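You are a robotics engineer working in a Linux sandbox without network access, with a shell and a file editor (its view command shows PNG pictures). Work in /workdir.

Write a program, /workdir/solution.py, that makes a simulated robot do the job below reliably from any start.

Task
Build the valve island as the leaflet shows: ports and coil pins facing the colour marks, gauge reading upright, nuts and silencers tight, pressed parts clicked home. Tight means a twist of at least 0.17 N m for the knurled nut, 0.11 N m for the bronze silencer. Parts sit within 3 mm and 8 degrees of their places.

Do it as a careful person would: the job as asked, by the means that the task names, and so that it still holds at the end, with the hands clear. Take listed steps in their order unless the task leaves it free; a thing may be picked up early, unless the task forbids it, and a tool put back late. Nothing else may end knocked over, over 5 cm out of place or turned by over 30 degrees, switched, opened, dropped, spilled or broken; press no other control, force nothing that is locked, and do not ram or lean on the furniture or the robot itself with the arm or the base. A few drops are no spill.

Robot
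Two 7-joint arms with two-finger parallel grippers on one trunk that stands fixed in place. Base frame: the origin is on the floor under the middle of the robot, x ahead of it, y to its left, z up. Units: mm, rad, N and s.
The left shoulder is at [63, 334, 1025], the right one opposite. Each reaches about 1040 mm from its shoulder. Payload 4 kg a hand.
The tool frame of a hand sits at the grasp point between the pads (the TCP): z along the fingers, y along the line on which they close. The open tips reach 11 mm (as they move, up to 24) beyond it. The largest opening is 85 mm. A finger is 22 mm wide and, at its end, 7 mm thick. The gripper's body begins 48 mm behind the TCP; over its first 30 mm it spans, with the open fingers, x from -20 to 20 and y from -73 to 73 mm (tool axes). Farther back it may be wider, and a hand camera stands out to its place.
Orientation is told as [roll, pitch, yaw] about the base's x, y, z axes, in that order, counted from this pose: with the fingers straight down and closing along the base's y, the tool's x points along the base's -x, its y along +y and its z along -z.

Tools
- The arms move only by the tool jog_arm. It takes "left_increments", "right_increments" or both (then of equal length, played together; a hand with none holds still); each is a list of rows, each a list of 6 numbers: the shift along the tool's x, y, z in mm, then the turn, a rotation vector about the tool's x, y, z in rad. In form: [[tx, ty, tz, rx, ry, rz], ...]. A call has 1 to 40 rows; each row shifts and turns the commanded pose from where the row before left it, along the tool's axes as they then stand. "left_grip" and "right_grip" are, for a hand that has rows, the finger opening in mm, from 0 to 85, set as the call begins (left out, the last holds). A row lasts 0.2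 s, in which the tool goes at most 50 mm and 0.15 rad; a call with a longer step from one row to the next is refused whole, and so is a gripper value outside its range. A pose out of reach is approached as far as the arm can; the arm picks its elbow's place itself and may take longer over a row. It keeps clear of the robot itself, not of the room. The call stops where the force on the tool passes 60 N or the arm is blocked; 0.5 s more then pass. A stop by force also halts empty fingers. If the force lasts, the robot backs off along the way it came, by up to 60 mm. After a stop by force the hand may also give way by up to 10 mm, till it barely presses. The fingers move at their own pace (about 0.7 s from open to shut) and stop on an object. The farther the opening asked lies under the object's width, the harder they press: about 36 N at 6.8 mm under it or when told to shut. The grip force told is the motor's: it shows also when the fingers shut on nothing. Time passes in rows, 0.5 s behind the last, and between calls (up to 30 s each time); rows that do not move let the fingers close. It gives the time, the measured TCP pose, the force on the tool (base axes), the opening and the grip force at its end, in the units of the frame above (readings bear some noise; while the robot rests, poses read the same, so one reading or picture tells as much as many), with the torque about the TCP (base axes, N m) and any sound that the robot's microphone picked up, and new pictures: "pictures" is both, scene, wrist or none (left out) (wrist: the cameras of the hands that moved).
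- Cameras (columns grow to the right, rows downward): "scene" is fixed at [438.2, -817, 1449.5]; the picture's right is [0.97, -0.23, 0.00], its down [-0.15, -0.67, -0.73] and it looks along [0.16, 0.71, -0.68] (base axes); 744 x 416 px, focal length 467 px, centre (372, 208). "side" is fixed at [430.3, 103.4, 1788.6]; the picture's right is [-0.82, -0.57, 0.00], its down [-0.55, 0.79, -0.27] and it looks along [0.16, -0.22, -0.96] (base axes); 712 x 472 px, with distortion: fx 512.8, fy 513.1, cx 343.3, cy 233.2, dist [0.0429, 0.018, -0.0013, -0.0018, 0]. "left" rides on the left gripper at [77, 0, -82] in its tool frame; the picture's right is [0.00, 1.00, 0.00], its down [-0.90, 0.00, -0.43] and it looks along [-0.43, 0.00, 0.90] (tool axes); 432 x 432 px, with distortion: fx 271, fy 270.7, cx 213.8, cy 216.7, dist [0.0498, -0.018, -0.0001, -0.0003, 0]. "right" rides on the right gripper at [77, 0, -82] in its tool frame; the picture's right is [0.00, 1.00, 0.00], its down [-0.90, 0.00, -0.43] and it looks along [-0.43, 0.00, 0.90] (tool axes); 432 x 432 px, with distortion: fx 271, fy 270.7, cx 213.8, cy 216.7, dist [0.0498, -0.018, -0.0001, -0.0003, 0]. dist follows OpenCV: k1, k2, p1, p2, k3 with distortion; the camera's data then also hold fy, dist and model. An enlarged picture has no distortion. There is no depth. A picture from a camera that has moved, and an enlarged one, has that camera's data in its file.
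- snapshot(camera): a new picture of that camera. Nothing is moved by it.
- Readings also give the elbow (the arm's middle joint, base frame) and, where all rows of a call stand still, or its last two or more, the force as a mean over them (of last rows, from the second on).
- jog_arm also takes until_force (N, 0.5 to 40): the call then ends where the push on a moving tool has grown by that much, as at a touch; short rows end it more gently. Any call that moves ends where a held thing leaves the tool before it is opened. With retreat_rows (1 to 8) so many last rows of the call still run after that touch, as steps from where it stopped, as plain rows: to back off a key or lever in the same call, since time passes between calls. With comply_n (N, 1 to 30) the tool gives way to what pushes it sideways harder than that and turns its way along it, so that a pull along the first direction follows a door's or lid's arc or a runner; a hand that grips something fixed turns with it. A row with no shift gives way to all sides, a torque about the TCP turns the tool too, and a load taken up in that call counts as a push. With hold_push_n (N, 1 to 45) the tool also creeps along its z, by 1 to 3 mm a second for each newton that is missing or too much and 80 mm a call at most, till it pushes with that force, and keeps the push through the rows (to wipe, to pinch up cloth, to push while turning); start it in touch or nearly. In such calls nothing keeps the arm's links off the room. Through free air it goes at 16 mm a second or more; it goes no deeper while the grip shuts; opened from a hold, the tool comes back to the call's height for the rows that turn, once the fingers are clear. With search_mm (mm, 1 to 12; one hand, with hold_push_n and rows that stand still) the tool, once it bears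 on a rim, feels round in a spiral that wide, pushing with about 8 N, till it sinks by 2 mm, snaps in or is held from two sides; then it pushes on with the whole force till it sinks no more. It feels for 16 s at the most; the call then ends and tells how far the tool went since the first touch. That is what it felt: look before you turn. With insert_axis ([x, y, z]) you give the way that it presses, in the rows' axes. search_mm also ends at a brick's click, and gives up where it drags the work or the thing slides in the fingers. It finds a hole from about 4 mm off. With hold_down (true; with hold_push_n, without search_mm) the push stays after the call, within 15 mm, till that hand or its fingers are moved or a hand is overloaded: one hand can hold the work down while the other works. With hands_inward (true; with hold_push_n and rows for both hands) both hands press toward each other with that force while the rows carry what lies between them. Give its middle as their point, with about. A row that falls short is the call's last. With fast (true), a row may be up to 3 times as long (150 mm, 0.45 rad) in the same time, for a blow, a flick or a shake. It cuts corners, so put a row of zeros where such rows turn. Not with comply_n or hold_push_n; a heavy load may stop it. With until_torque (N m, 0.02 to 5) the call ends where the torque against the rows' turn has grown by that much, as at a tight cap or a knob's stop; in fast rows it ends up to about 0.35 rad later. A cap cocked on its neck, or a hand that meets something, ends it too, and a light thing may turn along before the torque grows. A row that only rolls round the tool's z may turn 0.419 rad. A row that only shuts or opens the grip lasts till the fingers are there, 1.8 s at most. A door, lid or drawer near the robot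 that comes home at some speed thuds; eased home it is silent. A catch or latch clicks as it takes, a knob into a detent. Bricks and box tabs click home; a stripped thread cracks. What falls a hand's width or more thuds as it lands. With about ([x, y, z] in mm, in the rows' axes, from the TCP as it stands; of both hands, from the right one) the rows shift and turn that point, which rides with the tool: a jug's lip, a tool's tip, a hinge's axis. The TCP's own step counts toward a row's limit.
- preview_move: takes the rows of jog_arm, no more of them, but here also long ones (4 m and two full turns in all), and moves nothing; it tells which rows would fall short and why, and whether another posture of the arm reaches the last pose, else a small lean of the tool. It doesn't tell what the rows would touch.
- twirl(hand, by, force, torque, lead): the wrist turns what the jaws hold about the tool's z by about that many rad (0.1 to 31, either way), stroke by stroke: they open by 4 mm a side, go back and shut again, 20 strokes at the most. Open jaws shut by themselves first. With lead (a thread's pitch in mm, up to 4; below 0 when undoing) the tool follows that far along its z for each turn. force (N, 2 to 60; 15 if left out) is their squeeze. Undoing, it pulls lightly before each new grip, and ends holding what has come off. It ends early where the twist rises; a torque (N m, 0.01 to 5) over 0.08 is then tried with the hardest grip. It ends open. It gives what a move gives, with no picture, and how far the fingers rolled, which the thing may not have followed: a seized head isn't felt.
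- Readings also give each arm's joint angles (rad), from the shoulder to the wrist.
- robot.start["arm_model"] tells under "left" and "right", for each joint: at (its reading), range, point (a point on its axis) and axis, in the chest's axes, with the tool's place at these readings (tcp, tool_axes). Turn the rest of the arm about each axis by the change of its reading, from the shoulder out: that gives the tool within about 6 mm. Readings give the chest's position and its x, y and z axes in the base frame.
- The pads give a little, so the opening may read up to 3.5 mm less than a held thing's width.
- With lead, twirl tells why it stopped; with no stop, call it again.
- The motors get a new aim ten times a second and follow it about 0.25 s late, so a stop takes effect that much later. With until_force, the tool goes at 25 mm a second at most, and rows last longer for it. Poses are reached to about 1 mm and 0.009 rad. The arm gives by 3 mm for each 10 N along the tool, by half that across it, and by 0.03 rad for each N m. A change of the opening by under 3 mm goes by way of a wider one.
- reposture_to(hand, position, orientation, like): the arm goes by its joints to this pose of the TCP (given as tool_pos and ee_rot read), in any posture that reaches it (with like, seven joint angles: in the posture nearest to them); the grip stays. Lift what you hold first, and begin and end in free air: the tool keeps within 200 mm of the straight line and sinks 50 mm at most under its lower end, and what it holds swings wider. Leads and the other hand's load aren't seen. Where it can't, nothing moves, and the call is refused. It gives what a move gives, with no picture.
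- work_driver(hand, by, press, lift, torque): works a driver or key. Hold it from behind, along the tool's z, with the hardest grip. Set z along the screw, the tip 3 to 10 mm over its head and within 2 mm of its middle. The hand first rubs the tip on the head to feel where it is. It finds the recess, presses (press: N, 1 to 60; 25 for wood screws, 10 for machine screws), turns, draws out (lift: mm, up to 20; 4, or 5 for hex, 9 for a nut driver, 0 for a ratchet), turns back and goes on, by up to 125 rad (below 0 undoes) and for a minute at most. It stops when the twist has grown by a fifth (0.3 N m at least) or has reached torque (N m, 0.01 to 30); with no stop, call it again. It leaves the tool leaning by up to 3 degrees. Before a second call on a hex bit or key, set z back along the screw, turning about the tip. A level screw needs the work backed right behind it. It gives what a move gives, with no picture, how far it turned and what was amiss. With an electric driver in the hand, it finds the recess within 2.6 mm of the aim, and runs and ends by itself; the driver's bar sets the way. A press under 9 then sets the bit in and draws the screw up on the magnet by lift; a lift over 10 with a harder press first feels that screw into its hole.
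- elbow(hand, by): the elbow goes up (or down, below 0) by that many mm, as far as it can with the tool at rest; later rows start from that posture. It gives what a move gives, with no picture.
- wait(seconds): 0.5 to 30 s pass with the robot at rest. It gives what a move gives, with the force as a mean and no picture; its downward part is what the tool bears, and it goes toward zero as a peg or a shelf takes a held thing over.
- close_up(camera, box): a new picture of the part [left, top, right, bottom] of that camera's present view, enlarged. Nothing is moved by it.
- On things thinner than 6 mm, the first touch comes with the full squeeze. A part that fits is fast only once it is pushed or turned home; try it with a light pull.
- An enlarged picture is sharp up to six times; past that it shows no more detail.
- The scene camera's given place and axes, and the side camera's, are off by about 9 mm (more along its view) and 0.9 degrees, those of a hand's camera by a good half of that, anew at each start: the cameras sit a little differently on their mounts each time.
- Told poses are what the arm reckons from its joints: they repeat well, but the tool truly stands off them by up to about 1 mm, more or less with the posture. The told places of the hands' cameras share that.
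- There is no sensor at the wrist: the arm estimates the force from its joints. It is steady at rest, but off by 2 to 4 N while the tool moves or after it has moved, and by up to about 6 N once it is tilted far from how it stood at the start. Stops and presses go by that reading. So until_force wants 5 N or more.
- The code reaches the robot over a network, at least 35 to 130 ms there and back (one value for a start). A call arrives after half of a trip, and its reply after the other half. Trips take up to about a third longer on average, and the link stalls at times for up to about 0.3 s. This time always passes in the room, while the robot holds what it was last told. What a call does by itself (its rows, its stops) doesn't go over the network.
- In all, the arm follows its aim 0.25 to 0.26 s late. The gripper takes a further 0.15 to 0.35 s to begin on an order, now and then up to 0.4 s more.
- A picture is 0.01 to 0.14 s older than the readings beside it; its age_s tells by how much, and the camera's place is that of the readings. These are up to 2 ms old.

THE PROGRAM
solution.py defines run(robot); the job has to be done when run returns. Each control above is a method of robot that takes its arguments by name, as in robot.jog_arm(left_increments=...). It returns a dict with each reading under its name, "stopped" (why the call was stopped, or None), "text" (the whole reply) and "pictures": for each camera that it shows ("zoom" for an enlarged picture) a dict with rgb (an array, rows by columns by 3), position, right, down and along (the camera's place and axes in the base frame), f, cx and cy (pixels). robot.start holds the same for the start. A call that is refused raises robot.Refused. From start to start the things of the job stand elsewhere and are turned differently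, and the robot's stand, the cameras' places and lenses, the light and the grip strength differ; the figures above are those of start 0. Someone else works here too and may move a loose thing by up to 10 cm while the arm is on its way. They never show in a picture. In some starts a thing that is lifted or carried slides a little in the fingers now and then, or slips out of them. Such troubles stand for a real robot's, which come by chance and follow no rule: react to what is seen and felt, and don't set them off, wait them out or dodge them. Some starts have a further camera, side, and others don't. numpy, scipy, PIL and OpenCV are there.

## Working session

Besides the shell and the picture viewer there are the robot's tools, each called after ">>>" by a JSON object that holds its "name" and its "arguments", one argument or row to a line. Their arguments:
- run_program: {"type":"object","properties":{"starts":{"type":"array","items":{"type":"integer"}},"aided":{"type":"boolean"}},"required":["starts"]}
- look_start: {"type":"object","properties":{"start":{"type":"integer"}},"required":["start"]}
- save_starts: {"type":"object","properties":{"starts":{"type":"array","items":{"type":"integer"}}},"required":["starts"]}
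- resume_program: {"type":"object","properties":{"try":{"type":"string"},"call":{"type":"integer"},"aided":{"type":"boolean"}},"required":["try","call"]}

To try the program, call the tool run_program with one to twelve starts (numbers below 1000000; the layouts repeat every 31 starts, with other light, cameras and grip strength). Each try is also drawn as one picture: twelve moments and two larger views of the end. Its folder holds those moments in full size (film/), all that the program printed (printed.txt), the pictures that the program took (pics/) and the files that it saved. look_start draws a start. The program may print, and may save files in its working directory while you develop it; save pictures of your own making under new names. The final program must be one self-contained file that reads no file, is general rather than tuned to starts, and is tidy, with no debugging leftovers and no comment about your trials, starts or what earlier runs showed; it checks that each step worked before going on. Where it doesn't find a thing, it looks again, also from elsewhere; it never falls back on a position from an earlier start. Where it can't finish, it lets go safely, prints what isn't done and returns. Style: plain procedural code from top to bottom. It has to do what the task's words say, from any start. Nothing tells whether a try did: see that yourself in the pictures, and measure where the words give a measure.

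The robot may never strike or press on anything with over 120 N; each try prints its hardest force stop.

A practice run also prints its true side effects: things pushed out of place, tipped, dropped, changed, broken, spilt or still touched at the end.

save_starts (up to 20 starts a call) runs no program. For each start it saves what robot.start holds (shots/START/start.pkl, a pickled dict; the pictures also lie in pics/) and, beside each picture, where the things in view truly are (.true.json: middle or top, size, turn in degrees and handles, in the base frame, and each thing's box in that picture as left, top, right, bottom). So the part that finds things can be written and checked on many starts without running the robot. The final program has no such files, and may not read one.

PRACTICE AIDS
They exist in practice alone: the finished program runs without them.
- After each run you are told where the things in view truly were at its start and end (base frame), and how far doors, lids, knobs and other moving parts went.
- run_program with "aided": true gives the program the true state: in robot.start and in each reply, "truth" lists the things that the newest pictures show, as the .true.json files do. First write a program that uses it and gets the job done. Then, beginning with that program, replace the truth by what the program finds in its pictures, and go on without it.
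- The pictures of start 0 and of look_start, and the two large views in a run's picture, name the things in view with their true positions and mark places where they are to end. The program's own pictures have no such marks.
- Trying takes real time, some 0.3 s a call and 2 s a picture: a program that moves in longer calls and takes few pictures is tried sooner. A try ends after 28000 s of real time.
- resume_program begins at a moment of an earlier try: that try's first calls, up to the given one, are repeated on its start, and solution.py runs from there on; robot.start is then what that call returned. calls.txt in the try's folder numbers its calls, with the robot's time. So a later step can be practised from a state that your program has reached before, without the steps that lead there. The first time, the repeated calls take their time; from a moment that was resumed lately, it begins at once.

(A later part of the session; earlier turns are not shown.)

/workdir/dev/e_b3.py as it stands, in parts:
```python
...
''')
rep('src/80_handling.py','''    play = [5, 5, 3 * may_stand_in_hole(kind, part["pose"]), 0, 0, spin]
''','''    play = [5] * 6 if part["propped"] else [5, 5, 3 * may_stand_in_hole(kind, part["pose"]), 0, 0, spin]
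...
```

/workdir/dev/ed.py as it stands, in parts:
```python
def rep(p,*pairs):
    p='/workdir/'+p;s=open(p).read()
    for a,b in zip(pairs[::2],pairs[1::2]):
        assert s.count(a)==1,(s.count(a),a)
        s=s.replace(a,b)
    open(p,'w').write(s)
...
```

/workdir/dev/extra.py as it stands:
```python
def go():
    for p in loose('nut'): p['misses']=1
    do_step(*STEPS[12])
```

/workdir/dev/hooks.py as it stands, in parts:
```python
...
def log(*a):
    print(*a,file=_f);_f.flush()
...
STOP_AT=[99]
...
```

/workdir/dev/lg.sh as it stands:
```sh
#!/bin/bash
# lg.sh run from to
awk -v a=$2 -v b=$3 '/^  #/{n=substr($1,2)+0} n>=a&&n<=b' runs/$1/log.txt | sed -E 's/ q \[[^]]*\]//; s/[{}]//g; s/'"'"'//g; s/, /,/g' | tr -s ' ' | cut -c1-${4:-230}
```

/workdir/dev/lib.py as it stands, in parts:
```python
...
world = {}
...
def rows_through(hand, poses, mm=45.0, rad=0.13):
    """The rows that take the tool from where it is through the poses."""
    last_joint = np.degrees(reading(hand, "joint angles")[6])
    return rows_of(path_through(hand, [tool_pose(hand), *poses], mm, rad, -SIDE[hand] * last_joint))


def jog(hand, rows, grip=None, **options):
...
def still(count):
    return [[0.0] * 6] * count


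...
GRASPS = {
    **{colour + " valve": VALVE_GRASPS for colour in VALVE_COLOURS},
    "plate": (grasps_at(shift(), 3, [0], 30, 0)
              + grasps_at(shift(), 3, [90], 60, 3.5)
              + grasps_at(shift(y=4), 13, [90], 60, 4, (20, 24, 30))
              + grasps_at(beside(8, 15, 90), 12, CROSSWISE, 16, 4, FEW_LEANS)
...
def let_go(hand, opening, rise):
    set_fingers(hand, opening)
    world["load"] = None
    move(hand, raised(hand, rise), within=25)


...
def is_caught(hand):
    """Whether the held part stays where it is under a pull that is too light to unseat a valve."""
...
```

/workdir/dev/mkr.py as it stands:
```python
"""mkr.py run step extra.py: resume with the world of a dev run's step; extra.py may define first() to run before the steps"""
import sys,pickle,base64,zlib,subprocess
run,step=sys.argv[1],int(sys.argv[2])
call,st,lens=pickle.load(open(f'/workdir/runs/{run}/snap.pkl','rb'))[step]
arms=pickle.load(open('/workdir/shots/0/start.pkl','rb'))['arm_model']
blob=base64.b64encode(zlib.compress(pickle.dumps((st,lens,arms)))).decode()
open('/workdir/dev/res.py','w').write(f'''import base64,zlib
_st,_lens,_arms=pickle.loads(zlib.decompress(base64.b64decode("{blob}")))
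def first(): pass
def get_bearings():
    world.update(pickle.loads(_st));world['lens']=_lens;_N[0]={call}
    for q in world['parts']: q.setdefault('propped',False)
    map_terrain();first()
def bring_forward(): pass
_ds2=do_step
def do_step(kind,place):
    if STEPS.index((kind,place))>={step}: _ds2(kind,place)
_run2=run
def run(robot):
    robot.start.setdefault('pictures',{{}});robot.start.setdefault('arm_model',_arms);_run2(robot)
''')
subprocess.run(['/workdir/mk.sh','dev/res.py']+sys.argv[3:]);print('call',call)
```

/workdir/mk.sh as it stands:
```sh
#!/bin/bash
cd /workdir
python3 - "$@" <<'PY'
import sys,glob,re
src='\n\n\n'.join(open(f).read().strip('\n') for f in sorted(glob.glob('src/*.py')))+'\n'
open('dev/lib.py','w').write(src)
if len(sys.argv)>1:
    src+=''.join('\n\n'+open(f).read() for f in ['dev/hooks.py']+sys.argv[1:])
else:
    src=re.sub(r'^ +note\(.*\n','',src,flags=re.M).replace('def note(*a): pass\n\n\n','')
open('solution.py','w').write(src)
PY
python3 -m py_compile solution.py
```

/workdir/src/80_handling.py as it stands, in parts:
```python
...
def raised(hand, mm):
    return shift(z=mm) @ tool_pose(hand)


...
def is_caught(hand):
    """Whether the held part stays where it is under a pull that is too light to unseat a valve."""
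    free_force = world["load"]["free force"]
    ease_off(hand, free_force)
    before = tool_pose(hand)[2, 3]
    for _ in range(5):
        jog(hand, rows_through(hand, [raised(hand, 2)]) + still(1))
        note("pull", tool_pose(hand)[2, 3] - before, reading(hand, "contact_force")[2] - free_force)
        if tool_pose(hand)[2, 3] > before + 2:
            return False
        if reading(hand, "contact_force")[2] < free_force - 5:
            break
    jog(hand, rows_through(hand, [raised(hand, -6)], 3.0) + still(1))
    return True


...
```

>>> {"name": "resume_program", "arguments": {
  "try": "036_start48279",
  "call": 116
}}

```text
start 48279: the program ran to its end; ended at 270 s after 31 calls; force stops 0; side effects: none; picture: runs/047_start48279/film.png
truly, at the start (base frame, mm): solenoid coil middle [628.0, 386.0, 755.0], turned -38.0 degrees; solenoid coil middle [579.0, -133.0, 755.0], turned 97.0 degrees; solenoid coil middle [638.0, 36.0, 755.0], turned 86.0 degrees; solenoid coil middle [581.0, -13.0, 755.0], turned 5.0 degrees; red valve middle [575.0, 257.0, 775.0], turned -27.0 degrees; knurled nut middle [704.0, 105.0, 747.0], turned 116.0 degrees; yellow valve middle [894.0, 380.0, 775.0], turned -52.0 degrees; knurled nut middle [644.0, -49.0, 747.0], turned -58.0 degrees; green valve middle [751.0, 323.0, 775.0], turned -112.0 degrees; knurled nut middle [538.0, -78.0, 747.0], turned -146.0 degrees; blue valve middle [720.0, 245.0, 775.0], turned 101.0 degrees; knurled nut middle [631.0, -145.0, 747.0], turned -64.0 degrees; blanking plate middle [556.0, -294.0, 748.0], turned 135.0 degrees; bronze silencer middle [659.0, -97.0, 762.0], turned -47.0 degrees; bronze silencer middle [581.0, -226.0, 762.0], turned -55.0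 degrees; air coupling middle [701.0, -195.0, 766.0], turned 63.0 degrees
truly, at the end (base frame, mm): solenoid coil middle [628.0, 386.0, 755.0], turned -38.0 degrees; solenoid coil middle [579.0, -133.0, 755.0], turned 97.0 degrees; solenoid coil middle [638.0, 36.0, 755.0], turned 86.0 degrees; solenoid coil middle [581.0, -13.0, 755.0], turned 5.0 degrees; red valve middle [764.0, 132.0, 811.0], turned -90.0 degrees; knurled nut middle [704.0, 105.0, 747.0], turned 116.0 degrees; yellow valve middle [764.0, 78.0, 811.0], turned -90.0 degrees; knurled nut middle [644.0, -49.0, 747.0], turned -58.0 degrees; green valve middle [764.0, 24.0, 811.0], turned -90.0 degrees; knurled nut middle [538.0, -78.0, 747.0], turned -146.0 degrees; blue valve middle [764.0, -30.0, 811.0], turned -90.0 degrees; knurled nut middle [631.0, -145.0, 747.0], turned -64.0 degrees; blanking plate middle [556.0, -294.0, 748.0], turned 135.0 degrees; bronze silencer middle [659.0, -97.0, 762.0], turned -47.0 degrees; bronze silencer middle [581.0, -226.0, 762.0], turned -55.0 degrees; air coupling middle [701.0, -195.0, 766.0], turned 63.0 degrees
Not done: dev stop; still to be fitted: plate, coil, coil, coil, coil, nut, nut, nut, nut, silencer, silencer, gauge, coupling.
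t 270 real 53 cpu 9 []
```

```bash
cd /workdir && dev/lg.sh 047_start48279 110 140 180 | grep -v propped | grep -E ">>|put_down|clear|first"
```

```text
 #110 get_bearings/first/set_fingers left: 1,left_grip: 0.0 t 221.9 [611.4,128.9,813.4] -120/10 F [1.1,0.5,-1.7] M 0.06 w 8.8 35.4 el 1153 
 #111 get_bearings/first/move left: 2 t 222.9 [611.5,129.0,818.4] -120/10 F [-0.3,1.4,-3.5] M 0.11 w 8.8 34.5 el 1156 
 #112 put_down/carry/move left: 6 t 225.1 [606.4,120.9,856.7] -120/10 F [0.8,2.0,-2.7] M 0.1 w 8.8 34.9 el 1177 
 #113 first/clear_hand/put_down close_up pic0
>> in hand blue valve 0.37 [4.96 0.05 0.11] [ 0.1 -0.16 0.61]
 #114 clear_hand/put_down/move left: 2 t 227.0 [609.4,125.6,842.3] -121/10 F [1.1,0.4,-1.9] M 0.14 w 8.8 34.9 el 1169 
 #115 clear_hand/put_down/feel_way left: 40,until_force: 6 t 231.1 [608.9,124.7,813.6] -121/10 F [-0.9,3.0,-0.9] M 0.17 w 8.8 34.5 el 1153 STOP ["stopped in row 17 (left hand): the
 #116 put_down/let_go/set_fingers left: 1,left_grip: 22.8 t 232.5 [608.9,124.7,813.6] -121/10 F [-0.7,2.8,-1.1] M 0.17 w 22.9 0.1 el 1153 
 #117 put_down/let_go/move left: 3 t 233.7 [609.1,123.9,884.2] -121/10 F [0.0,0.9,-1.0] M 0.03 w 22.9 0.0 el 1188 
>> LEG blue valve right c1.9 w30 o44/39 59/20>-0/20 [604.95 118.9 740. ] tilt0 score0.59
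>> confirm blue valve 0.64 1.0 [-0.1 0.58 0. ]
>> in hand blue valve 0.54 [ 0.49 -0.01 -0.13] [ 0.28 0.74 -0.18]
>> manifold 0.7 0.69 [ 0.26 0.13 -0.18]
>> above [-0.28 -0.47 12.91 0. 0.01 -0.01]
>> touch [ 0.02 0.08 0.91 0.01 0.01 -0.01]
>> bear True 2.96 4.7
>> sits blue valve 0.69 [-0.55 -0.27 1.11] [ 0.06 0.19 -0.37]
```

```bash
cd /workdir && cat > dev/x_b.py <<'EOF'
STOP_AT[0]=9
def first():
    g=GRASPS['nut'][0]
    world['load']={'hand':'right','kind':'nut','grasp':g,'held':g['tool'],'free force':-1.0};log('caught',is_caught('right'),'sprung' in world)
    let_go('right',33,50)
EOF
python3 dev/mkr.py 037_start1003 9 dev/x_b.py
```

```text
call 272
```

>>> {"name": "resume_program", "arguments": {
  "try": "036_start1003",
  "call": 270
}}

```text
start 1003: the program ran to its end; ended at 522 s after 8 calls; force stops 0; side effects: none; picture: runs/048_start1003/film.png
truly, at the start (base frame, mm): solenoid coil middle [583.0, 86.0, 755.0], turned 58.0 degrees; solenoid coil middle [608.0, 157.0, 755.0], turned -62.0 degrees; solenoid coil middle [462.0, 174.0, 755.0], turned 171.0 degrees; solenoid coil middle [668.0, 167.0, 755.0], turned 42.0 degrees; red valve middle [535.0, 270.0, 775.0], turned -104.0 degrees; knurled nut middle [557.0, -324.0, 747.0], turned 165.0 degrees; yellow valve middle [723.0, 308.0, 775.0], turned -127.0 degrees; knurled nut middle [570.0, -271.0, 747.0], turned -10.0 degrees; green valve middle [756.0, 230.0, 775.0], turned 89.0 degrees; knurled nut middle [698.0, -527.0, 747.0], turned -18.0 degrees; blue valve middle [501.0, 353.0, 775.0], turned 162.0 degrees; knurled nut middle [787.0, -502.0, 747.0], turned 116.0 degrees; blanking plate middle [481.0, -110.0, 748.0], turned -139.0 degrees; bronze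 silencer middle [455.0, -178.0, 762.0], turned 123.0 degrees; bronze silencer middle [454.0, -334.0, 762.0], turned 99.0 degrees; air coupling middle [694.0, -322.0, 766.0], turned 150.0 degrees
truly, at the end (base frame, mm): solenoid coil middle [669.0, -26.0, 819.0], turned -90.0 degrees; solenoid coil middle [670.0, 28.0, 819.0], turned -90.0 degrees; solenoid coil middle [670.0, 82.0, 819.0], turned -90.0 degrees; solenoid coil middle [669.0, -80.0, 819.0], turned -90.0 degrees; red valve middle [664.0, 82.0, 811.0], turned -90.0 degrees; knurled nut middle [557.0, -324.0, 747.0], turned 165.0 degrees; yellow valve middle [664.0, 28.0, 811.0], turned -90.0 degrees; knurled nut middle [570.0, -271.0, 747.0], turned -10.0 degrees; green valve middle [664.0, -26.0, 811.0], turned -90.0 degrees; knurled nut middle [698.0, -527.0, 747.0], turned -18.0 degrees; blue valve middle [664.0, -80.0, 811.0], turned -90.0 degrees; knurled nut middle [676.0, 82.0, 849.0], turned -179.0 degrees; blanking plate middle [668.0, -134.0, 784.0], turned 90.0 degrees; bronze silencer middle [455.0, -178.0, 762.0], turned 123.0 degrees; bronze silencer middle [454.0, -334.0, 762.0], turned 99.0 degrees; air coupling middle [694.0, -322.0, 766.0], turned 150.0 degrees
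Not done: dev stop; still to be fitted: nut, nut, nut, nut, silencer, silencer, gauge, coupling.
t 522 real 42 cpu 2 []
```

```bash
cd /workdir && dev/lg.sh 048_start1003 270 290 180
```

```text
 #273 first/is_caught/ease_off right: 3 t 510.9 [673.2,75.0,870.9] 69/31 F [1.5,6.7,3.3] M 0.0 w 23.1 40.6 el 1175 
 #274 get_bearings/first/is_caught right: 2 t 511.9 [673.2,75.0,870.9] 69/31 F [2.1,7.3,0.5] M -0.01 w 23.1 40.6 el 1175 
>> pull 0.0 1.5
 #275 get_bearings/first/is_caught right: 2 t 512.9 [673.2,75.0,870.9] 69/31 F [2.7,7.8,-1.9] M -0.03 w 23.1 40.9 el 1175 
>> pull 0.0 -0.9
 #276 get_bearings/first/is_caught right: 2 t 513.9 [673.1,74.5,872.4] 69/31 F [2.3,7.2,-4.1] M -0.18 w 23.1 40.6 el 1176 
>> pull 1.5 -3.1
 #277 get_bearings/first/is_caught right: 2 t 514.9 [672.9,74.3,873.1] 69/31 F [2.0,6.3,-5.4] M -0.14 w 23.1 41.1 el 1177 
>> pull 2.2 -4.4
caught False False
 #278 first/let_go/set_fingers right: 1,right_grip: 33.0 t 516.6 [672.8,74.7,873.8] 69/31 F [-0.1,-1.0,-3.6] M -0.05 w 33.2 0.1 el 1177 
 #279 first/let_go/move right: 3 t 517.8 [673.6,69.8,924.6] 69/30 F [0.1,0.6,-2.1] M -0.05 w 33.2 0.1 el 1202 
== STEP 9 nut call 279 t 517.8 real 40 parts 17
 #280 park/travel/move right: 15 t 521.5 [448.4,-399.0,1000.5] -0/5 F [-0.4,-0.3,-0.6] M 0.04 w 33.2 0.1 el 1399 
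```

```bash
cd /workdir && python3 - <<'EOF'
import sys;sys.path.insert(0,'/workdir/dev')
from ed import *
rep('src/80_handling.py','''    for _ in range(5):
        jog(hand, rows_through(hand, [raised(hand, 2)]) + still(1))''','''    for _ in range(7):
        jog(hand, rows_through(hand, [raised(hand, 2)]) + still(1))''','> before + 2:','> before + 4.5:')
EOF
python3 dev/mkr.py 037_start1003 9 dev/x_b.py
```

```text
call 272
```

>>> {"name": "resume_program", "arguments": {
  "try": "036_start1003",
  "call": 270
}}

```text
start 1003: the program ran to its end; ended at 524 s after 10 calls; force stops 0; side effects: none; picture: runs/049_start1003/film.png
truly, at the start (base frame, mm): solenoid coil middle [583.0, 86.0, 755.0], turned 58.0 degrees; solenoid coil middle [608.0, 157.0, 755.0], turned -62.0 degrees; solenoid coil middle [462.0, 174.0, 755.0], turned 171.0 degrees; solenoid coil middle [668.0, 167.0, 755.0], turned 42.0 degrees; red valve middle [535.0, 270.0, 775.0], turned -104.0 degrees; knurled nut middle [557.0, -324.0, 747.0], turned 165.0 degrees; yellow valve middle [723.0, 308.0, 775.0], turned -127.0 degrees; knurled nut middle [570.0, -271.0, 747.0], turned -10.0 degrees; green valve middle [756.0, 230.0, 775.0], turned 89.0 degrees; knurled nut middle [698.0, -527.0, 747.0], turned -18.0 degrees; blue valve middle [501.0, 353.0, 775.0], turned 162.0 degrees; knurled nut middle [787.0, -502.0, 747.0], turned 116.0 degrees; blanking plate middle [481.0, -110.0, 748.0], turned -139.0 degrees; bronze silencer middle [455.0, -178.0, 762.0], turned 123.0 degrees; bronze silencer middle [454.0, -334.0, 762.0], turned 99.0 degrees; air coupling middle [694.0, -322.0, 766.0], turned 150.0 degrees
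truly, at the end (base frame, mm): solenoid coil middle [669.0, -26.0, 819.0], turned -90.0 degrees; solenoid coil middle [670.0, 28.0, 819.0], turned -90.0 degrees; solenoid coil middle [670.0, 82.0, 819.0], turned -90.0 degrees; solenoid coil middle [669.0, -80.0, 819.0], turned -90.0 degrees; red valve middle [664.0, 82.0, 811.0], turned -90.0 degrees; knurled nut middle [557.0, -324.0, 747.0], turned 165.0 degrees; yellow valve middle [664.0, 28.0, 811.0], turned -90.0 degrees; knurled nut middle [570.0, -271.0, 747.0], turned -10.0 degrees; green valve middle [664.0, -26.0, 811.0], turned -90.0 degrees; knurled nut middle [698.0, -527.0, 747.0], turned -18.0 degrees; blue valve middle [664.0, -80.0, 811.0], turned -90.0 degrees; knurled nut middle [676.0, 82.0, 849.0], turned -179.0 degrees; blanking plate middle [668.0, -134.0, 784.0], turned 90.0 degrees; bronze silencer middle [455.0, -178.0, 762.0], turned 123.0 degrees; bronze silencer middle [454.0, -334.0, 762.0], turned 99.0 degrees; air coupling middle [694.0, -322.0, 766.0], turned 150.0 degrees
Not done: dev stop; still to be fitted: nut, nut, nut, nut, silencer, silencer, gauge, coupling.
t 524 real 41 cpu 2 []
```

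```bash
cd /workdir && dev/lg.sh 049_start1003 270 290 180; ./mk.sh dev/none.py
```

```text
 #273 first/is_caught/ease_off right: 3 t 510.9 [673.2,75.0,870.9] 69/31 F [1.5,6.7,3.3] M 0.0 w 23.1 40.6 el 1175 
 #274 get_bearings/first/is_caught right: 2 t 511.9 [673.2,75.0,870.9] 69/31 F [2.1,7.3,0.5] M -0.01 w 23.1 40.6 el 1175 
>> pull 0.0 1.5
 #275 get_bearings/first/is_caught right: 2 t 512.9 [673.2,75.0,870.9] 69/31 F [2.7,7.8,-1.9] M -0.03 w 23.1 40.9 el 1175 
>> pull 0.0 -0.9
 #276 get_bearings/first/is_caught right: 2 t 513.9 [673.1,74.5,872.4] 69/31 F [2.3,7.2,-4.1] M -0.18 w 23.1 40.6 el 1176 
>> pull 1.5 -3.1
 #277 get_bearings/first/is_caught right: 2 t 515.0 [672.9,74.3,873.1] 69/31 F [2.1,6.4,-5.4] M -0.16 w 23.1 41.1 el 1177 
>> pull 2.2 -4.4
 #278 get_bearings/first/is_caught right: 2 t 516.0 [672.9,74.3,873.6] 69/30 F [2.8,6.5,-7.2] M -0.11 w 23.1 40.5 el 1177 
>> pull 2.7 -6.2
 #279 get_bearings/first/is_caught right: 3 t 517.2 [672.9,74.3,873.5] 69/31 F [1.2,4.6,-1.1] M -0.12 w 23.1 40.4 el 1178 
caught True False
 #280 first/let_go/set_fingers right: 1,right_grip: 33.0 t 519.3 [672.8,74.4,873.3] 69/31 F [-0.1,-0.9,-2.8] M 0.01 w 33.2 0.1 el 1177 
 #281 first/let_go/move right: 3 t 520.5 [673.5,70.4,920.9] 69/30 F [-2.3,-3.0,-0.7] M -0.2 w 33.2 0.1 el 1201 
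== STEP 9 nut call 281 t 520.5 real 38 parts 17
 #282 park/travel/move right: 15 t 524.2 [448.9,-399.6,1002.0] -0/5 F [-1.6,0.3,-2.8] M -0.06 w 33.2 0.0 el 1399 
```

>>> {"name": "run_program", "arguments": {
  "starts": [200,201,215,217,220,221,223,225,227,228,229,230]
}}

```text
start 200: the program ran to its end; ended at 1129 s after 619 calls; force stops 0; side effects: none; picture: runs/050_start200/film.png
truly, at the start (base frame, mm): solenoid coil middle [628.0, 56.0, 755.0], turned 78.0 degrees; solenoid coil middle [532.0, -360.0, 755.0], turned 0.0 degrees; solenoid coil middle [584.0, -296.0, 755.0], turned 180.0 degrees; solenoid coil middle [499.0, 58.0, 755.0], turned -166.0 degrees; red valve middle [603.0, 131.0, 775.0], turned 75.0 degrees; knurled nut middle [544.0, -309.0, 747.0], turned 4.0 degrees; yellow valve middle [596.0, 248.0, 775.0], turned -67.0 degrees; knurled nut middle [556.0, -545.0, 747.0], turned 149.0 degrees; green valve middle [772.0, 324.0, 775.0], turned 131.0 degrees; knurled nut middle [582.0, -48.0, 747.0], turned -95.0 degrees; blue valve middle [807.0, 163.0, 775.0], turned -77.0 degrees; knurled nut middle [554.0, -446.0, 747.0], turned 80.0 degrees; blanking plate middle [638.0, -394.0, 748.0], turned -58.0 degrees; bronze silencer middle [640.0, -203.0, 762.0], turned -24.0 degrees; bronze silencer middle [609.0, -553.0, 762.0], turned -93.0 degrees; air coupling middle [890.0, -380.0, 751.0], turned -85.0 degrees
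truly, at the end (base frame, mm): solenoid coil middle [720.0, -130.0, 819.0], turned -90.0 degrees; solenoid coil middle [720.0, -22.0, 819.0], turned -90.0 degrees; solenoid coil middle [719.0, -76.0, 819.0], turned -90.0 degrees; solenoid coil middle [720.0, 32.0, 819.0], turned -90.0 degrees; red valve middle [714.0, 32.0, 811.0], turned -90.0 degrees; knurled nut middle [726.0, -22.0, 842.0], turned -9.0 degrees; yellow valve middle [714.0, -22.0, 811.0], turned -90.0 degrees; knurled nut middle [726.0, -130.0, 842.0], turned 147.0 degrees; green valve middle [714.0, -76.0, 811.0], turned -90.0 degrees; knurled nut middle [726.0, 32.0, 842.0], turned -66.0 degrees; blue valve middle [714.0, -130.0, 811.0], turned -91.0 degrees; knurled nut middle [726.0, -76.0, 842.0], turned 67.0 degrees; blanking plate middle [718.0, -184.0, 784.0], turned -90.0 degrees; bronze silencer middle [692.0, -238.0, 790.0], turned 6.0 degrees; bronze silencer middle [744.0, -238.0, 790.0], turned -53.0 degrees; air coupling middle [688.0, -296.0, 790.0], turned 180.0 degrees
The valve island is built.
t 1129 real 1642 cpu 237 ['2green valvex2', '8coilx2', '16couplingx2']

start 201: the program ran to its end; ended at 1224 s after 646 calls; force stops 0; side effects: none; picture: runs/050_start201/film.png
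truly, at the start (base frame, mm): solenoid coil middle [671.0, 290.0, 755.0], turned 63.0 degrees; solenoid coil middle [691.0, 360.0, 755.0], turned 151.0 degrees; solenoid coil middle [528.0, -12.0, 755.0], turned -144.0 degrees; solenoid coil middle [490.0, -104.0, 755.0], turned 59.0 degrees; red valve middle [436.0, 206.0, 775.0], turned 175.0 degrees; knurled nut middle [718.0, -203.0, 747.0], turned -135.0 degrees; yellow valve middle [772.0, 334.0, 775.0], turned 100.0 degrees; knurled nut middle [448.0, -201.0, 747.0], turned -179.0 degrees; green valve middle [444.0, 128.0, 775.0], turned 92.0 degrees; knurled nut middle [409.0, -87.0, 747.0], turned 59.0 degrees; blue valve middle [617.0, 354.0, 775.0], turned 63.0 degrees; knurled nut middle [802.0, -380.0, 747.0], turned -105.0 degrees; blanking plate middle [421.0, -305.0, 748.0], turned -175.0 degrees; bronze silencer middle [583.0, -376.0, 762.0], turned -52.0 degrees; bronze silencer middle [667.0, -197.0, 762.0], turned -29.0 degrees; air coupling middle [701.0, -112.0, 764.0], turned 11.0 degrees
truly, at the end (base frame, mm): solenoid coil middle [619.0, 20.0, 819.0], turned -91.0 degrees; solenoid coil middle [620.0, 128.0, 819.0], turned -91.0 degrees; solenoid coil middle [619.0, 182.0, 819.0], turned -91.0 degrees; solenoid coil middle [619.0, 74.0, 819.0], turned -90.0 degrees; red valve middle [614.0, 182.0, 811.0], turned -90.0 degrees; knurled nut middle [626.0, 20.0, 842.0], turned -167.0 degrees; yellow valve middle [614.0, 128.0, 811.0], turned -91.0 degrees; knurled nut middle [626.0, 128.0, 842.0], turned 171.0 degrees; green valve middle [614.0, 74.0, 811.0], turned -90.0 degrees; knurled nut middle [626.0, 182.0, 842.0], turned 103.0 degrees; blue valve middle [614.0, 20.0, 811.0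], turned -90.0 degrees; knurled nut middle [626.0, 74.0, 842.0], turned -57.0 degrees; blanking plate middle [618.0, -34.0, 784.0], turned 90.0 degrees; bronze silencer middle [592.0, -88.0, 790.0], turned -41.0 degrees; bronze silencer middle [644.0, -88.0, 790.0], turned -39.0 degrees; air coupling middle [589.0, -146.0, 790.0], turned -19.0 degrees
The valve island is built.
t 1224 real 1753 cpu 249 ['8coilx2', '#484 stopped in row 17 (right hand): the held thing lef', '13silencerx2', '14silencerx2']

start 215: the program ran to its end; ended at 1153 s after 672 calls; force stops 0; side effects: none; picture: runs/050_start215/film.png
truly, at the start (base frame, mm): solenoid coil middle [521.0, 83.0, 755.0], turned -151.0 degrees; solenoid coil middle [561.0, 142.0, 755.0], turned -94.0 degrees; solenoid coil middle [500.0, 154.0, 755.0], turned -77.0 degrees; solenoid coil middle [617.0, 170.0, 755.0], turned -75.0 degrees; red valve middle [517.0, 371.0, 775.0], turned 117.0 degrees; knurled nut middle [617.0, -246.0, 747.0], turned 86.0 degrees; yellow valve middle [705.0, 394.0, 775.0], turned -62.0 degrees; knurled nut middle [546.0, 273.0, 747.0], turned 167.0 degrees; green valve middle [760.0, 486.0, 775.0], turned 110.0 degrees; knurled nut middle [609.0, 113.0, 747.0], turned 176.0 degrees; blue valve middle [733.0, 306.0, 775.0], turned 80.0 degrees; knurled nut middle [632.0, -92.0, 747.0], turned 176.0 degrees; blanking plate middle [547.0, -13.0, 748.0], turned 24.0 degrees; bronze silencer middle [535.0, -222.0, 762.0], turned 109.0 degrees; bronze silencer middle [748.0, -356.0, 762.0], turned -92.0 degrees; air coupling middle [570.0, 70.0, 766.0], turned 165.0 degrees
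truly, at the end (base frame, mm): solenoid coil middle [719.0, 232.0, 819.0], turned -90.0 degrees; solenoid coil middle [719.0, 178.0, 819.0], turned -91.0 degrees; solenoid coil middle [720.0, 70.0, 819.0], turned -91.0 degrees; solenoid coil middle [720.0, 124.0, 819.0], turned -90.0 degrees; red valve middle [714.0, 232.0, 811.0], turned -90.0 degrees; yellow valve middle [714.0, 178.0, 811.0], turned -90.0 degrees; knurled nut middle [726.0, 178.0, 842.0], turned -178.0 degrees; green valve middle [714.0, 124.0, 811.0], turned -90.0 degrees; knurled nut middle [726.0, 232.0, 842.0], turned -156.0 degrees; blue valve middle [714.0, 70.0, 811.0], turned -90.0 degrees; knurled nut middle [726.0, 124.0, 842.0], turned -156.0 degrees; blanking plate middle [718.0, 16.0, 784.0], turned 90.0 degrees; bronze silencer middle [744.0, -38.0, 790.0], turned 109.0 degrees; bronze silencer middle [692.0, -38.0, 790.0], turned -52.0 degrees; air coupling middle [688.0, -96.0, 790.0], turned 145.0 degrees; pressure gauge middle [744.0, -96.0, 784.0], turned -92.0 degrees
The valve island is built.
t 1152 real 1710 cpu 235 ['2green valvex2', '#152 stopped in row 8 (right hand): the held thing left', '4platex2']

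start 217: the program ran to its end; ended at 21 s after 5 calls; force stops 0; side effects: none; picture: runs/050_start217/film.png
truly, at the start (base frame, mm): solenoid coil middle [629.0, -87.0, 755.0], turned 36.0 degrees; solenoid coil middle [588.0, 8.0, 755.0], turned -8.0 degrees; solenoid coil middle [705.0, -51.0, 755.0], turned 1.0 degrees; solenoid coil middle [608.0, -329.0, 755.0], turned 146.0 degrees; red valve middle [551.0, 256.0, 775.0], turned 1.0 degrees; knurled nut middle [599.0, 90.0, 747.0], turned -144.0 degrees; yellow valve middle [757.0, 208.0, 775.0], turned -78.0 degrees; knurled nut middle [827.0, -303.0, 747.0], turned 104.0 degrees; green valve middle [657.0, 256.0, 775.0], turned -27.0 degrees; knurled nut middle [577.0, -220.0, 747.0], turned -6.0 degrees; blue valve middle [864.0, 210.0, 775.0], turned -128.0 degrees; knurled nut middle [688.0, -126.0, 747.0], turned -78.0 degrees; blanking plate middle [573.0, -452.0, 748.0], turned 67.0 degrees; bronze silencer middle [664.0, -446.0, 762.0], turned 87.0 degrees; bronze silencer middle [526.0, -331.0, 762.0], turned 21.0 degrees; air coupling middle [572.0, -139.0, 766.0], turned -69.0 degrees
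truly, at the end (base frame, mm): solenoid coil middle [629.0, -87.0, 755.0], turned 36.0 degrees; solenoid coil middle [588.0, 8.0, 755.0], turned -8.0 degrees; solenoid coil middle [705.0, -51.0, 755.0], turned 1.0 degrees; solenoid coil middle [608.0, -329.0, 755.0], turned 146.0 degrees; red valve middle [551.0, 256.0, 775.0], turned 1.0 degrees; knurled nut middle [599.0, 90.0, 747.0], turned -144.0 degrees; yellow valve middle [757.0, 208.0, 775.0], turned -78.0 degrees; knurled nut middle [827.0, -303.0, 747.0], turned 104.0 degrees; green valve middle [657.0, 256.0, 775.0], turned -27.0 degrees; knurled nut middle [577.0, -220.0, 747.0], turned -6.0 degrees; blue valve middle [864.0, 210.0, 775.0], turned -128.0 degrees; knurled nut middle [688.0, -126.0, 747.0], turned -78.0 degrees; blanking plate middle [573.0, -452.0, 748.0], turned 67.0 degrees; bronze silencer middle [664.0, -446.0, 762.0], turned 87.0 degrees; bronze silencer middle [526.0, -331.0, 762.0], turned 21.0 degrees; air coupling middle [572.0, -139.0, 766.0], turned -69.0 degrees
Traceback (most recent call last):
  File "solution.py", line 2254, in g
    try: return f(*a)
                ~^^^^
  File "solution.py", line 1556, in get_bearings
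    park(hand)
    ~~~~^^^^^^
  File "solution.py", line 1465, in park
    unwind(hand)
    ~~~~~~^^^^^^
  File "solution.py", line 1453, in unwind
    course = max(courses, key=clearance)
  File "solution.py", line 1451, in clearance
    return min(z.min() - BENCH_HEIGHT - 100, world["manifold"][hand][0, 3] - x.max(), (SIDE[hand] * y).min())
                                             ~~~~~~~~~~~~~~~~~^^^^^^
KeyError: 'left'
Not done: 'left'; still to be fitted: red valve, yellow valve, green valve, blue valve, plate, coil, coil, coil, coil, nut, nut, nut, nut, silencer, silencer, gauge, coupling.
t 21 real 17 cpu 2 []

start 220: the program ran to its end; ended at 407 s after 155 calls; force stops 0; side effects: none; picture: runs/050_start220/film.png
truly, at the start (base frame, mm): solenoid coil middle [471.0, -90.0, 755.0], turned -107.0 degrees; solenoid coil middle [547.0, -37.0, 755.0], turned -13.0 degrees; solenoid coil middle [539.0, 236.0, 755.0], turned 115.0 degrees; solenoid coil middle [536.0, -246.0, 755.0], turned -159.0 degrees; red valve middle [637.0, 270.0, 775.0], turned 102.0 degrees; knurled nut middle [620.0, -198.0, 747.0], turned -81.0 degrees; yellow valve middle [791.0, 303.0, 775.0], turned 156.0 degrees; knurled nut middle [566.0, 15.0, 747.0], turned -111.0 degrees; green valve middle [618.0, 450.0, 775.0], turned 120.0 degrees; knurled nut middle [462.0, -200.0, 747.0], turned -62.0 degrees; blue valve middle [494.0, 33.0, 775.0], turned -110.0 degrees; knurled nut middle [574.0, 115.0, 747.0], turned 119.0 degrees; blanking plate middle [534.0, -393.0, 748.0], turned 39.0 degrees; bronze silencer middle [554.0, -180.0, 762.0], turned -23.0 degrees; bronze silencer middle [487.0, -282.0, 762.0], turned 150.0 degrees; air coupling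 middle [545.0, -131.0, 766.0], turned 131.0 degrees
truly, at the end (base frame, mm): solenoid coil middle [471.0, -90.0, 755.0], turned -107.0 degrees; solenoid coil middle [547.0, -37.0, 755.0], turned -13.0 degrees; solenoid coil middle [539.0, 236.0, 755.0], turned 115.0 degrees; solenoid coil middle [536.0, -246.0, 755.0], turned -159.0 degrees; red valve middle [664.0, 182.0, 811.0], turned -90.0 degrees; knurled nut middle [620.0, -198.0, 747.0], turned -81.0 degrees; yellow valve middle [858.0, 255.0, 755.0], turned 139.0 degrees; knurled nut middle [566.0, 15.0, 747.0], turned -111.0 degrees; green valve middle [618.0, 450.0, 775.0], turned 120.0 degrees; knurled nut middle [462.0, -200.0, 747.0], turned -62.0 degrees; blue valve middle [494.0, 33.0, 775.0], turned -110.0 degrees; knurled nut middle [574.0, 115.0, 747.0], turned 119.0 degrees; blanking plate middle [534.0, -393.0, 748.0], turned 39.0 degrees; bronze silencer middle [554.0, -180.0, 762.0], turned -23.0 degrees; bronze silencer middle [487.0, -282.0, 762.0], turned 150.0 degrees; air coupling middle [545.0, -131.0, 766.0], turned 131.0 degrees
Not done: the yellow valve could not be fitted; still to be fitted: yellow valve, green valve, blue valve, plate, coil, coil, coil, coil, nut, nut, nut, nut, silencer, silencer, gauge, coupling.
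t 406 real 950 cpu 224 ['#79 stopped in row 8 (left hand): the held thing left ']

start 221: the program ran to its end; ended at 1075 s after 605 calls; force stops 0; side effects: none; picture: runs/050_start221/film.png
truly, at the start (base frame, mm): solenoid coil middle [902.0, 262.0, 755.0], turned 163.0 degrees; solenoid coil middle [507.0, 272.0, 755.0], turned 100.0 degrees; solenoid coil middle [581.0, -261.0, 755.0], turned -106.0 degrees; solenoid coil middle [721.0, 222.0, 755.0], turned -140.0 degrees; red valve middle [555.0, 72.0, 775.0], turned 48.0 degrees; knurled nut middle [596.0, -85.0, 747.0], turned 9.0 degrees; yellow valve middle [566.0, 182.0, 775.0], turned 59.0 degrees; knurled nut middle [493.0, -332.0, 747.0], turned -75.0 degrees; green valve middle [609.0, 361.0, 775.0], turned 78.0 degrees; knurled nut middle [861.0, -426.0, 747.0], turned -63.0 degrees; blue valve middle [649.0, 63.0, 775.0], turned 3.0 degrees; knurled nut middle [737.0, -488.0, 747.0], turned -98.0 degrees; blanking plate middle [651.0, -454.0, 748.0], turned 172.0 degrees; bronze silencer middle [564.0, -394.0, 762.0], turned -65.0 degrees; bronze silencer middle [710.0, -239.0, 762.0], turned -110.0 degrees; air coupling middle [530.0, -92.0, 766.0], turned 17.0 degrees
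truly, at the end (base frame, mm): solenoid coil middle [720.0, -30.0, 819.0], turned -90.0 degrees; solenoid coil middle [720.0, 78.0, 819.0], turned -90.0 degrees; solenoid coil middle [719.0, 24.0, 819.0], turned -90.0 degrees; solenoid coil middle [719.0, 132.0, 819.0], turned -91.0 degrees; red valve middle [714.0, 132.0, 811.0], turned -90.0 degrees; knurled nut middle [726.0, 132.0, 842.0], turned 68.0 degrees; yellow valve middle [714.0, 78.0, 811.0], turned -90.0 degrees; knurled nut middle [726.0, 78.0, 842.0], turned -86.0 degrees; green valve middle [714.0, 24.0, 811.0], turned -90.0 degrees; knurled nut middle [726.0, -30.0, 842.0], turned -15.0 degrees; blue valve middle [714.0, -30.0, 811.0], turned -90.0 degrees; knurled nut middle [726.0, 24.0, 842.0], turned -81.0 degrees; blanking plate middle [718.0, -84.0, 784.0], turned 90.0 degrees; bronze silencer middle [744.0, -138.0, 790.0], turned -65.0 degrees; bronze silencer middle [692.0, -138.0, 790.0], turned -151.0 degrees; air coupling middle [689.0, -195.0, 791.0], turned -13.0 degrees
The valve island is built.
t 1075 real 1506 cpu 171 ['8coilx2']

start 223: the program ran to its end; ended at 1043 s after 582 calls; force stops 0; side effects: none; picture: runs/050_start223/film.png
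truly, at the start (base frame, mm): solenoid coil middle [626.0, -12.0, 755.0], turned -111.0 degrees; solenoid coil middle [509.0, 71.0, 755.0], turned 153.0 degrees; solenoid coil middle [544.0, -131.0, 755.0], turned -137.0 degrees; solenoid coil middle [645.0, -156.0, 755.0], turned 64.0 degrees; red valve middle [774.0, 243.0, 775.0], turned 145.0 degrees; knurled nut middle [574.0, 114.0, 747.0], turned -105.0 degrees; yellow valve middle [573.0, 414.0, 775.0], turned -170.0 degrees; knurled nut middle [577.0, -238.0, 747.0], turned 28.0 degrees; green valve middle [835.0, 400.0, 775.0], turned 69.0 degrees; knurled nut middle [786.0, -190.0, 747.0], turned -167.0 degrees; blue valve middle [627.0, 314.0, 775.0], turned 20.0 degrees; knurled nut middle [539.0, -288.0, 747.0], turned 157.0 degrees; blanking plate middle [555.0, -360.0, 748.0], turned -108.0 degrees; bronze silencer middle [628.0, -257.0, 762.0], turned -113.0 degrees; bronze silencer middle [644.0, -331.0, 762.0], turned 0.0 degrees; air coupling middle [643.0, 55.0, 766.0], turned 165.0 degrees
truly, at the end (base frame, mm): solenoid coil middle [719.0, 132.0, 819.0], turned -90.0 degrees; solenoid coil middle [720.0, 79.0, 819.0], turned -90.0 degrees; solenoid coil middle [719.0, 24.0, 819.0], turned -90.0 degrees; solenoid coil middle [719.0, -30.0, 819.0], turned -91.0 degrees; red valve middle [714.0, 132.0, 811.0], turned -91.0 degrees; knurled nut middle [726.0, 132.0, 842.0], turned -70.0 degrees; yellow valve middle [714.0, 78.0, 811.0], turned -90.0 degrees; knurled nut middle [726.0, 78.0, 842.0], turned 54.0 degrees; green valve middle [714.0, 24.0, 811.0], turned -91.0 degrees; knurled nut middle [726.0, -30.0, 842.0], turned -123.0 degrees; blue valve middle [714.0, -30.0, 811.0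], turned -90.0 degrees; knurled nut middle [726.0, 24.0, 842.0], turned 139.0 degrees; blanking plate middle [718.0, -84.0, 784.0], turned -90.0 degrees; bronze silencer middle [692.0, -138.0, 790.0], turned -93.0 degrees; bronze silencer middle [744.0, -138.0, 790.0], turned -1.0 degrees; air coupling middle [688.0, -196.0, 790.0], turned -166.0 degrees
The valve island is built.
t 1043 real 1429 cpu 195 ['12nutx2', '15gaugex2']

start 225: the program ran to its end; ended at 1085 s after 558 calls; force stops 0; side effects: none; picture: runs/050_start225/film.png
truly, at the start (base frame, mm): solenoid coil middle [510.0, 254.0, 755.0], turned 151.0 degrees; solenoid coil middle [656.0, 341.0, 755.0], turned -95.0 degrees; solenoid coil middle [599.0, -70.0, 755.0], turned -129.0 degrees; solenoid coil middle [578.0, -128.0, 755.0], turned -14.0 degrees; red valve middle [617.0, -9.0, 775.0], turned 108.0 degrees; knurled nut middle [572.0, -349.0, 747.0], turned 91.0 degrees; yellow valve middle [657.0, 229.0, 775.0], turned -1.0 degrees; knurled nut middle [505.0, -329.0, 747.0], turned 119.0 degrees; green valve middle [787.0, 180.0, 775.0], turned 163.0 degrees; knurled nut middle [672.0, -562.0, 747.0], turned 163.0 degrees; blue valve middle [557.0, 69.0, 775.0], turned 36.0 degrees; knurled nut middle [625.0, -149.0, 747.0], turned 87.0 degrees; blanking plate middle [792.0, -559.0, 748.0], turned -148.0 degrees; bronze silencer middle [847.0, -473.0, 762.0], turned 153.0 degrees; bronze silencer middle [740.0, -299.0, 751.0], turned 14.0 degrees; air coupling middle [608.0, -200.0, 751.0], turned -100.0 degrees
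truly, at the end (base frame, mm): solenoid coil middle [720.0, -80.0, 819.0], turned -91.0 degrees; solenoid coil middle [720.0, 28.0, 819.0], turned -90.0 degrees; solenoid coil middle [720.0, 82.0, 819.0], turned -90.0 degrees; solenoid coil middle [720.0, -25.0, 819.0], turned -91.0 degrees; red valve middle [714.0, 82.0, 811.0], turned -90.0 degrees; knurled nut middle [726.0, -80.0, 842.0], turned 63.0 degrees; yellow valve middle [714.0, 28.0, 811.0], turned -90.0 degrees; knurled nut middle [726.0, 28.0, 842.0], turned 91.0 degrees; green valve middle [714.0, -26.0, 811.0], turned -90.0 degrees; knurled nut middle [726.0, -26.0, 842.0], turned -171.0 degrees; blue valve middle [714.0, -80.0, 811.0], turned -90.0 degrees; knurled nut middle [726.0, 82.0, 842.0], turned 111.0 degrees; blanking plate middle [718.0, -134.0, 784.0], turned -90.0 degrees; bronze silencer middle [744.0, -188.0, 790.0], turned -136.0 degrees; bronze silencer middle [692.0, -188.0, 790.0], turned -41.0 degrees; air coupling middle [688.0, -246.0, 790.0], turned 76.0 degrees
The valve island is built.
t 1085 real 1555 cpu 252 ['14silencerx2', '#485 stopped in row 7 (right hand): the held thing left', '15gaugex3']

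start 227: the program ran to its end; ended at 1128 s after 602 calls; force stops 0; side effects: none; picture: runs/050_start227/film.png
truly, at the start (base frame, mm): solenoid coil middle [512.0, -144.0, 755.0], turned -29.0 degrees; solenoid coil middle [457.0, 229.0, 755.0], turned -121.0 degrees; solenoid coil middle [510.0, 13.0, 755.0], turned -95.0 degrees; solenoid coil middle [560.0, -363.0, 755.0], turned -14.0 degrees; red valve middle [581.0, 230.0, 775.0], turned 96.0 degrees; knurled nut middle [565.0, 151.0, 747.0], turned 136.0 degrees; yellow valve middle [801.0, 329.0, 775.0], turned 120.0 degrees; knurled nut middle [600.0, -168.0, 747.0], turned -67.0 degrees; green valve middle [545.0, -65.0, 775.0], turned 49.0 degrees; knurled nut middle [490.0, -457.0, 747.0], turned -81.0 degrees; blue valve middle [826.0, 167.0, 775.0], turned 119.0 degrees; knurled nut middle [791.0, -367.0, 747.0], turned 25.0 degrees; blanking plate middle [496.0, -211.0, 748.0], turned -64.0 degrees; bronze silencer middle [455.0, -165.0, 762.0], turned -136.0 degrees; bronze silencer middle [499.0, -285.0, 762.0], turned -116.0 degrees; air coupling middle [568.0, -231.0, 766.0], turned 76.0 degrees
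truly, at the end (base frame, mm): solenoid coil middle [669.0, 28.0, 819.0], turned -91.0 degrees; solenoid coil middle [669.0, 82.0, 819.0], turned -90.0 degrees; solenoid coil middle [669.0, -80.0, 819.0], turned -90.0 degrees; solenoid coil middle [669.0, -26.0, 819.0], turned -91.0 degrees; red valve middle [664.0, 82.0, 811.0], turned -90.0 degrees; knurled nut middle [676.0, 82.0, 842.0], turned 163.0 degrees; yellow valve middle [664.0, 28.0, 811.0], turned -90.0 degrees; knurled nut middle [676.0, -80.0, 842.0], turned -36.0 degrees; green valve middle [664.0, -26.0, 811.0], turned -90.0 degrees; knurled nut middle [676.0, 28.0, 842.0], turned -81.0 degrees; blue valve middle [664.0, -80.0, 811.0], turned -91.0 degrees; knurled nut middle [676.0, -26.0, 842.0], turned 56.0 degrees; blanking plate middle [668.0, -134.0, 784.0], turned -90.0 degrees; bronze silencer middle [694.0, -188.0, 790.0], turned -147.0 degrees; bronze silencer middle [642.0, -188.0, 790.0], turned -106.0 degrees; air coupling middle [639.0, -246.0, 790.0], turned 65.0 degrees
The valve island is built.
t 1128 real 1725 cpu 243 ['1yellow valvex2', '3blue valvex2']

start 228: the program ran to its end; ended at 1212 s after 620 calls; force stops 0; side effects: none; picture: runs/050_start228/film.png
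truly, at the start (base frame, mm): solenoid coil middle [583.0, 86.0, 755.0], turned 58.0 degrees; solenoid coil middle [608.0, 157.0, 755.0], turned -62.0 degrees; solenoid coil middle [462.0, 174.0, 755.0], turned 171.0 degrees; solenoid coil middle [668.0, 167.0, 755.0], turned 42.0 degrees; red valve middle [535.0, 270.0, 775.0], turned -104.0 degrees; knurled nut middle [557.0, -324.0, 747.0], turned 165.0 degrees; yellow valve middle [723.0, 308.0, 775.0], turned -127.0 degrees; knurled nut middle [570.0, -271.0, 747.0], turned -10.0 degrees; green valve middle [756.0, 230.0, 775.0], turned 89.0 degrees; knurled nut middle [698.0, -527.0, 747.0], turned -18.0 degrees; blue valve middle [501.0, 353.0, 775.0], turned 162.0 degrees; knurled nut middle [787.0, -502.0, 747.0], turned 116.0 degrees; blanking plate middle [481.0, -110.0, 748.0], turned -139.0 degrees; bronze silencer middle [455.0, -178.0, 762.0], turned 123.0 degrees; bronze silencer middle [454.0, -334.0, 762.0], turned 99.0 degrees; air coupling middle [694.0, -322.0, 766.0], turned 150.0 degrees
truly, at the end (base frame, mm): solenoid coil middle [669.0, -26.0, 819.0], turned -91.0 degrees; solenoid coil middle [670.0, 28.0, 819.0], turned -90.0 degrees; solenoid coil middle [669.0, 82.0, 819.0], turned -90.0 degrees; solenoid coil middle [670.0, -80.0, 819.0], turned -90.0 degrees; red valve middle [664.0, 82.0, 811.0], turned -90.0 degrees; knurled nut middle [676.0, -80.0, 842.0], turned 153.0 degrees; yellow valve middle [664.0, 28.0, 811.0], turned -90.0 degrees; knurled nut middle [676.0, 28.0, 842.0], turned -43.0 degrees; green valve middle [664.0, -26.0, 811.0], turned -90.0 degrees; knurled nut middle [676.0, -26.0, 842.0], turned 12.0 degrees; blue valve middle [664.0, -80.0, 811.0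], turned -90.0 degrees; knurled nut middle [676.0, 82.0, 842.0], turned 161.0 degrees; blanking plate middle [668.0, -134.0, 784.0], turned 90.0 degrees; bronze silencer middle [694.0, -188.0, 790.0], turned 113.0 degrees; bronze silencer middle [642.0, -188.0, 790.0], turned 119.0 degrees; air coupling middle [639.0, -245.0, 790.0], turned 160.0 degrees
The valve island is built.
t 1212 real 1811 cpu 278 ['2green valvex2', '#238 stopped in row 8 (left hand): the held thing left ', '8coilx3', '#530 stopped in row 7 (right hand): the held thing left', '15gaugex4']

start 229: the program ran to its end; ended at 1158 s after 696 calls; force stops 0; side effects: none; picture: runs/050_start229/film.png
truly, at the start (base frame, mm): solenoid coil middle [628.0, 386.0, 755.0], turned -38.0 degrees; solenoid coil middle [579.0, -133.0, 755.0], turned 97.0 degrees; solenoid coil middle [638.0, 36.0, 755.0], turned 86.0 degrees; solenoid coil middle [581.0, -13.0, 755.0], turned 5.0 degrees; red valve middle [575.0, 257.0, 775.0], turned -27.0 degrees; knurled nut middle [704.0, 105.0, 747.0], turned 116.0 degrees; yellow valve middle [894.0, 380.0, 775.0], turned -52.0 degrees; knurled nut middle [644.0, -49.0, 747.0], turned -58.0 degrees; green valve middle [751.0, 323.0, 775.0], turned -112.0 degrees; knurled nut middle [538.0, -78.0, 747.0], turned -146.0 degrees; blue valve middle [720.0, 245.0, 775.0], turned 101.0 degrees; knurled nut middle [631.0, -145.0, 747.0], turned -64.0 degrees; blanking plate middle [556.0, -294.0, 748.0], turned 135.0 degrees; bronze silencer middle [659.0, -97.0, 762.0], turned -47.0 degrees; bronze silencer middle [581.0, -226.0, 762.0], turned -55.0 degrees; air coupling middle [701.0, -195.0, 766.0], turned 63.0 degrees
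truly, at the end (base frame, mm): solenoid coil middle [770.0, 133.0, 819.0], turned -90.0 degrees; solenoid coil middle [770.0, 24.0, 819.0], turned -90.0 degrees; solenoid coil middle [770.0, -30.0, 819.0], turned -91.0 degrees; solenoid coil middle [769.0, 78.0, 819.0], turned -90.0 degrees; red valve middle [764.0, 132.0, 811.0], turned -90.0 degrees; knurled nut middle [776.0, -30.0, 842.0], turned 86.0 degrees; yellow valve middle [764.0, 78.0, 811.0], turned -89.0 degrees; knurled nut middle [776.0, 132.0, 842.0], turned -18.0 degrees; green valve middle [764.0, 24.0, 811.0], turned -90.0 degrees; knurled nut middle [776.0, 78.0, 842.0], turned -89.0 degrees; blue valve middle [764.0, -30.0, 811.0], turned -90.0 degrees; knurled nut middle [776.0, 24.0, 842.0], turned -95.0 degrees; blanking plate middle [768.0, -84.0, 784.0], turned 90.0 degrees; bronze silencer middle [742.0, -138.0, 790.0], turned -57.0 degrees; bronze silencer middle [794.0, -138.0, 790.0], turned -66.0 degrees; air coupling middle [739.0, -196.0, 790.0], turned 73.0 degrees
The valve island is built.
t 1158 real 1673 cpu 199 ['3blue valvex2', '7coilx2', '8coilx2']

start 230: the program ran to its end; ended at 1228 s after 652 calls; force stops 0; side effects: none; picture: runs/050_start230/film.png
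truly, at the start (base frame, mm): solenoid coil middle [655.0, 249.0, 755.0], turned 85.0 degrees; solenoid coil middle [575.0, -235.0, 755.0], turned -153.0 degrees; solenoid coil middle [637.0, 139.0, 755.0], turned -174.0 degrees; solenoid coil middle [585.0, -443.0, 755.0], turned -104.0 degrees; red valve middle [744.0, 167.0, 775.0], turned 92.0 degrees; knurled nut middle [555.0, -90.0, 747.0], turned 57.0 degrees; yellow valve middle [789.0, 260.0, 775.0], turned 138.0 degrees; knurled nut middle [534.0, -368.0, 747.0], turned -31.0 degrees; green valve middle [598.0, 381.0, 775.0], turned 22.0 degrees; knurled nut middle [599.0, -37.0, 747.0], turned -149.0 degrees; blue valve middle [521.0, 34.0, 775.0], turned -156.0 degrees; knurled nut middle [654.0, -81.0, 747.0], turned 60.0 degrees; blanking plate middle [894.0, -416.0, 748.0], turned -25.0 degrees; bronze silencer middle [789.0, -330.0, 762.0], turned -15.0 degrees; bronze silencer middle [534.0, -436.0, 762.0], turned -90.0 degrees; air coupling middle [654.0, -263.0, 766.0], turned 162.0 degrees
truly, at the end (base frame, mm): solenoid coil middle [719.0, -80.0, 819.0], turned -90.0 degrees; solenoid coil middle [719.0, -26.0, 819.0], turned -90.0 degrees; solenoid coil middle [719.0, 82.0, 819.0], turned -91.0 degrees; solenoid coil middle [719.0, 29.0, 819.0], turned -91.0 degrees; red valve middle [714.0, 82.0, 811.0], turned -90.0 degrees; knurled nut middle [726.0, 82.0, 842.0], turned 108.0 degrees; yellow valve middle [714.0, 28.0, 811.0], turned -90.0 degrees; knurled nut middle [726.0, -26.0, 842.0], turned -28.0 degrees; green valve middle [714.0, -26.0, 811.0], turned -90.0 degrees; knurled nut middle [726.0, 28.0, 842.0], turned -115.0 degrees; blue valve middle [714.0, -80.0, 811.0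], turned -90.0 degrees; knurled nut middle [726.0, -80.0, 842.0], turned 108.0 degrees; blanking plate middle [718.0, -134.0, 784.0], turned 90.0 degrees; bronze silencer middle [692.0, -188.0, 790.0], turned 15.0 degrees; bronze silencer middle [744.0, -188.0, 790.0], turned -69.0 degrees; air coupling middle [689.0, -245.0, 790.0], turned -158.0 degrees
The valve island is built.
t 1228 real 1687 cpu 226 ['0red valvex2', '1yellow valvex2', '8coilx2']
```

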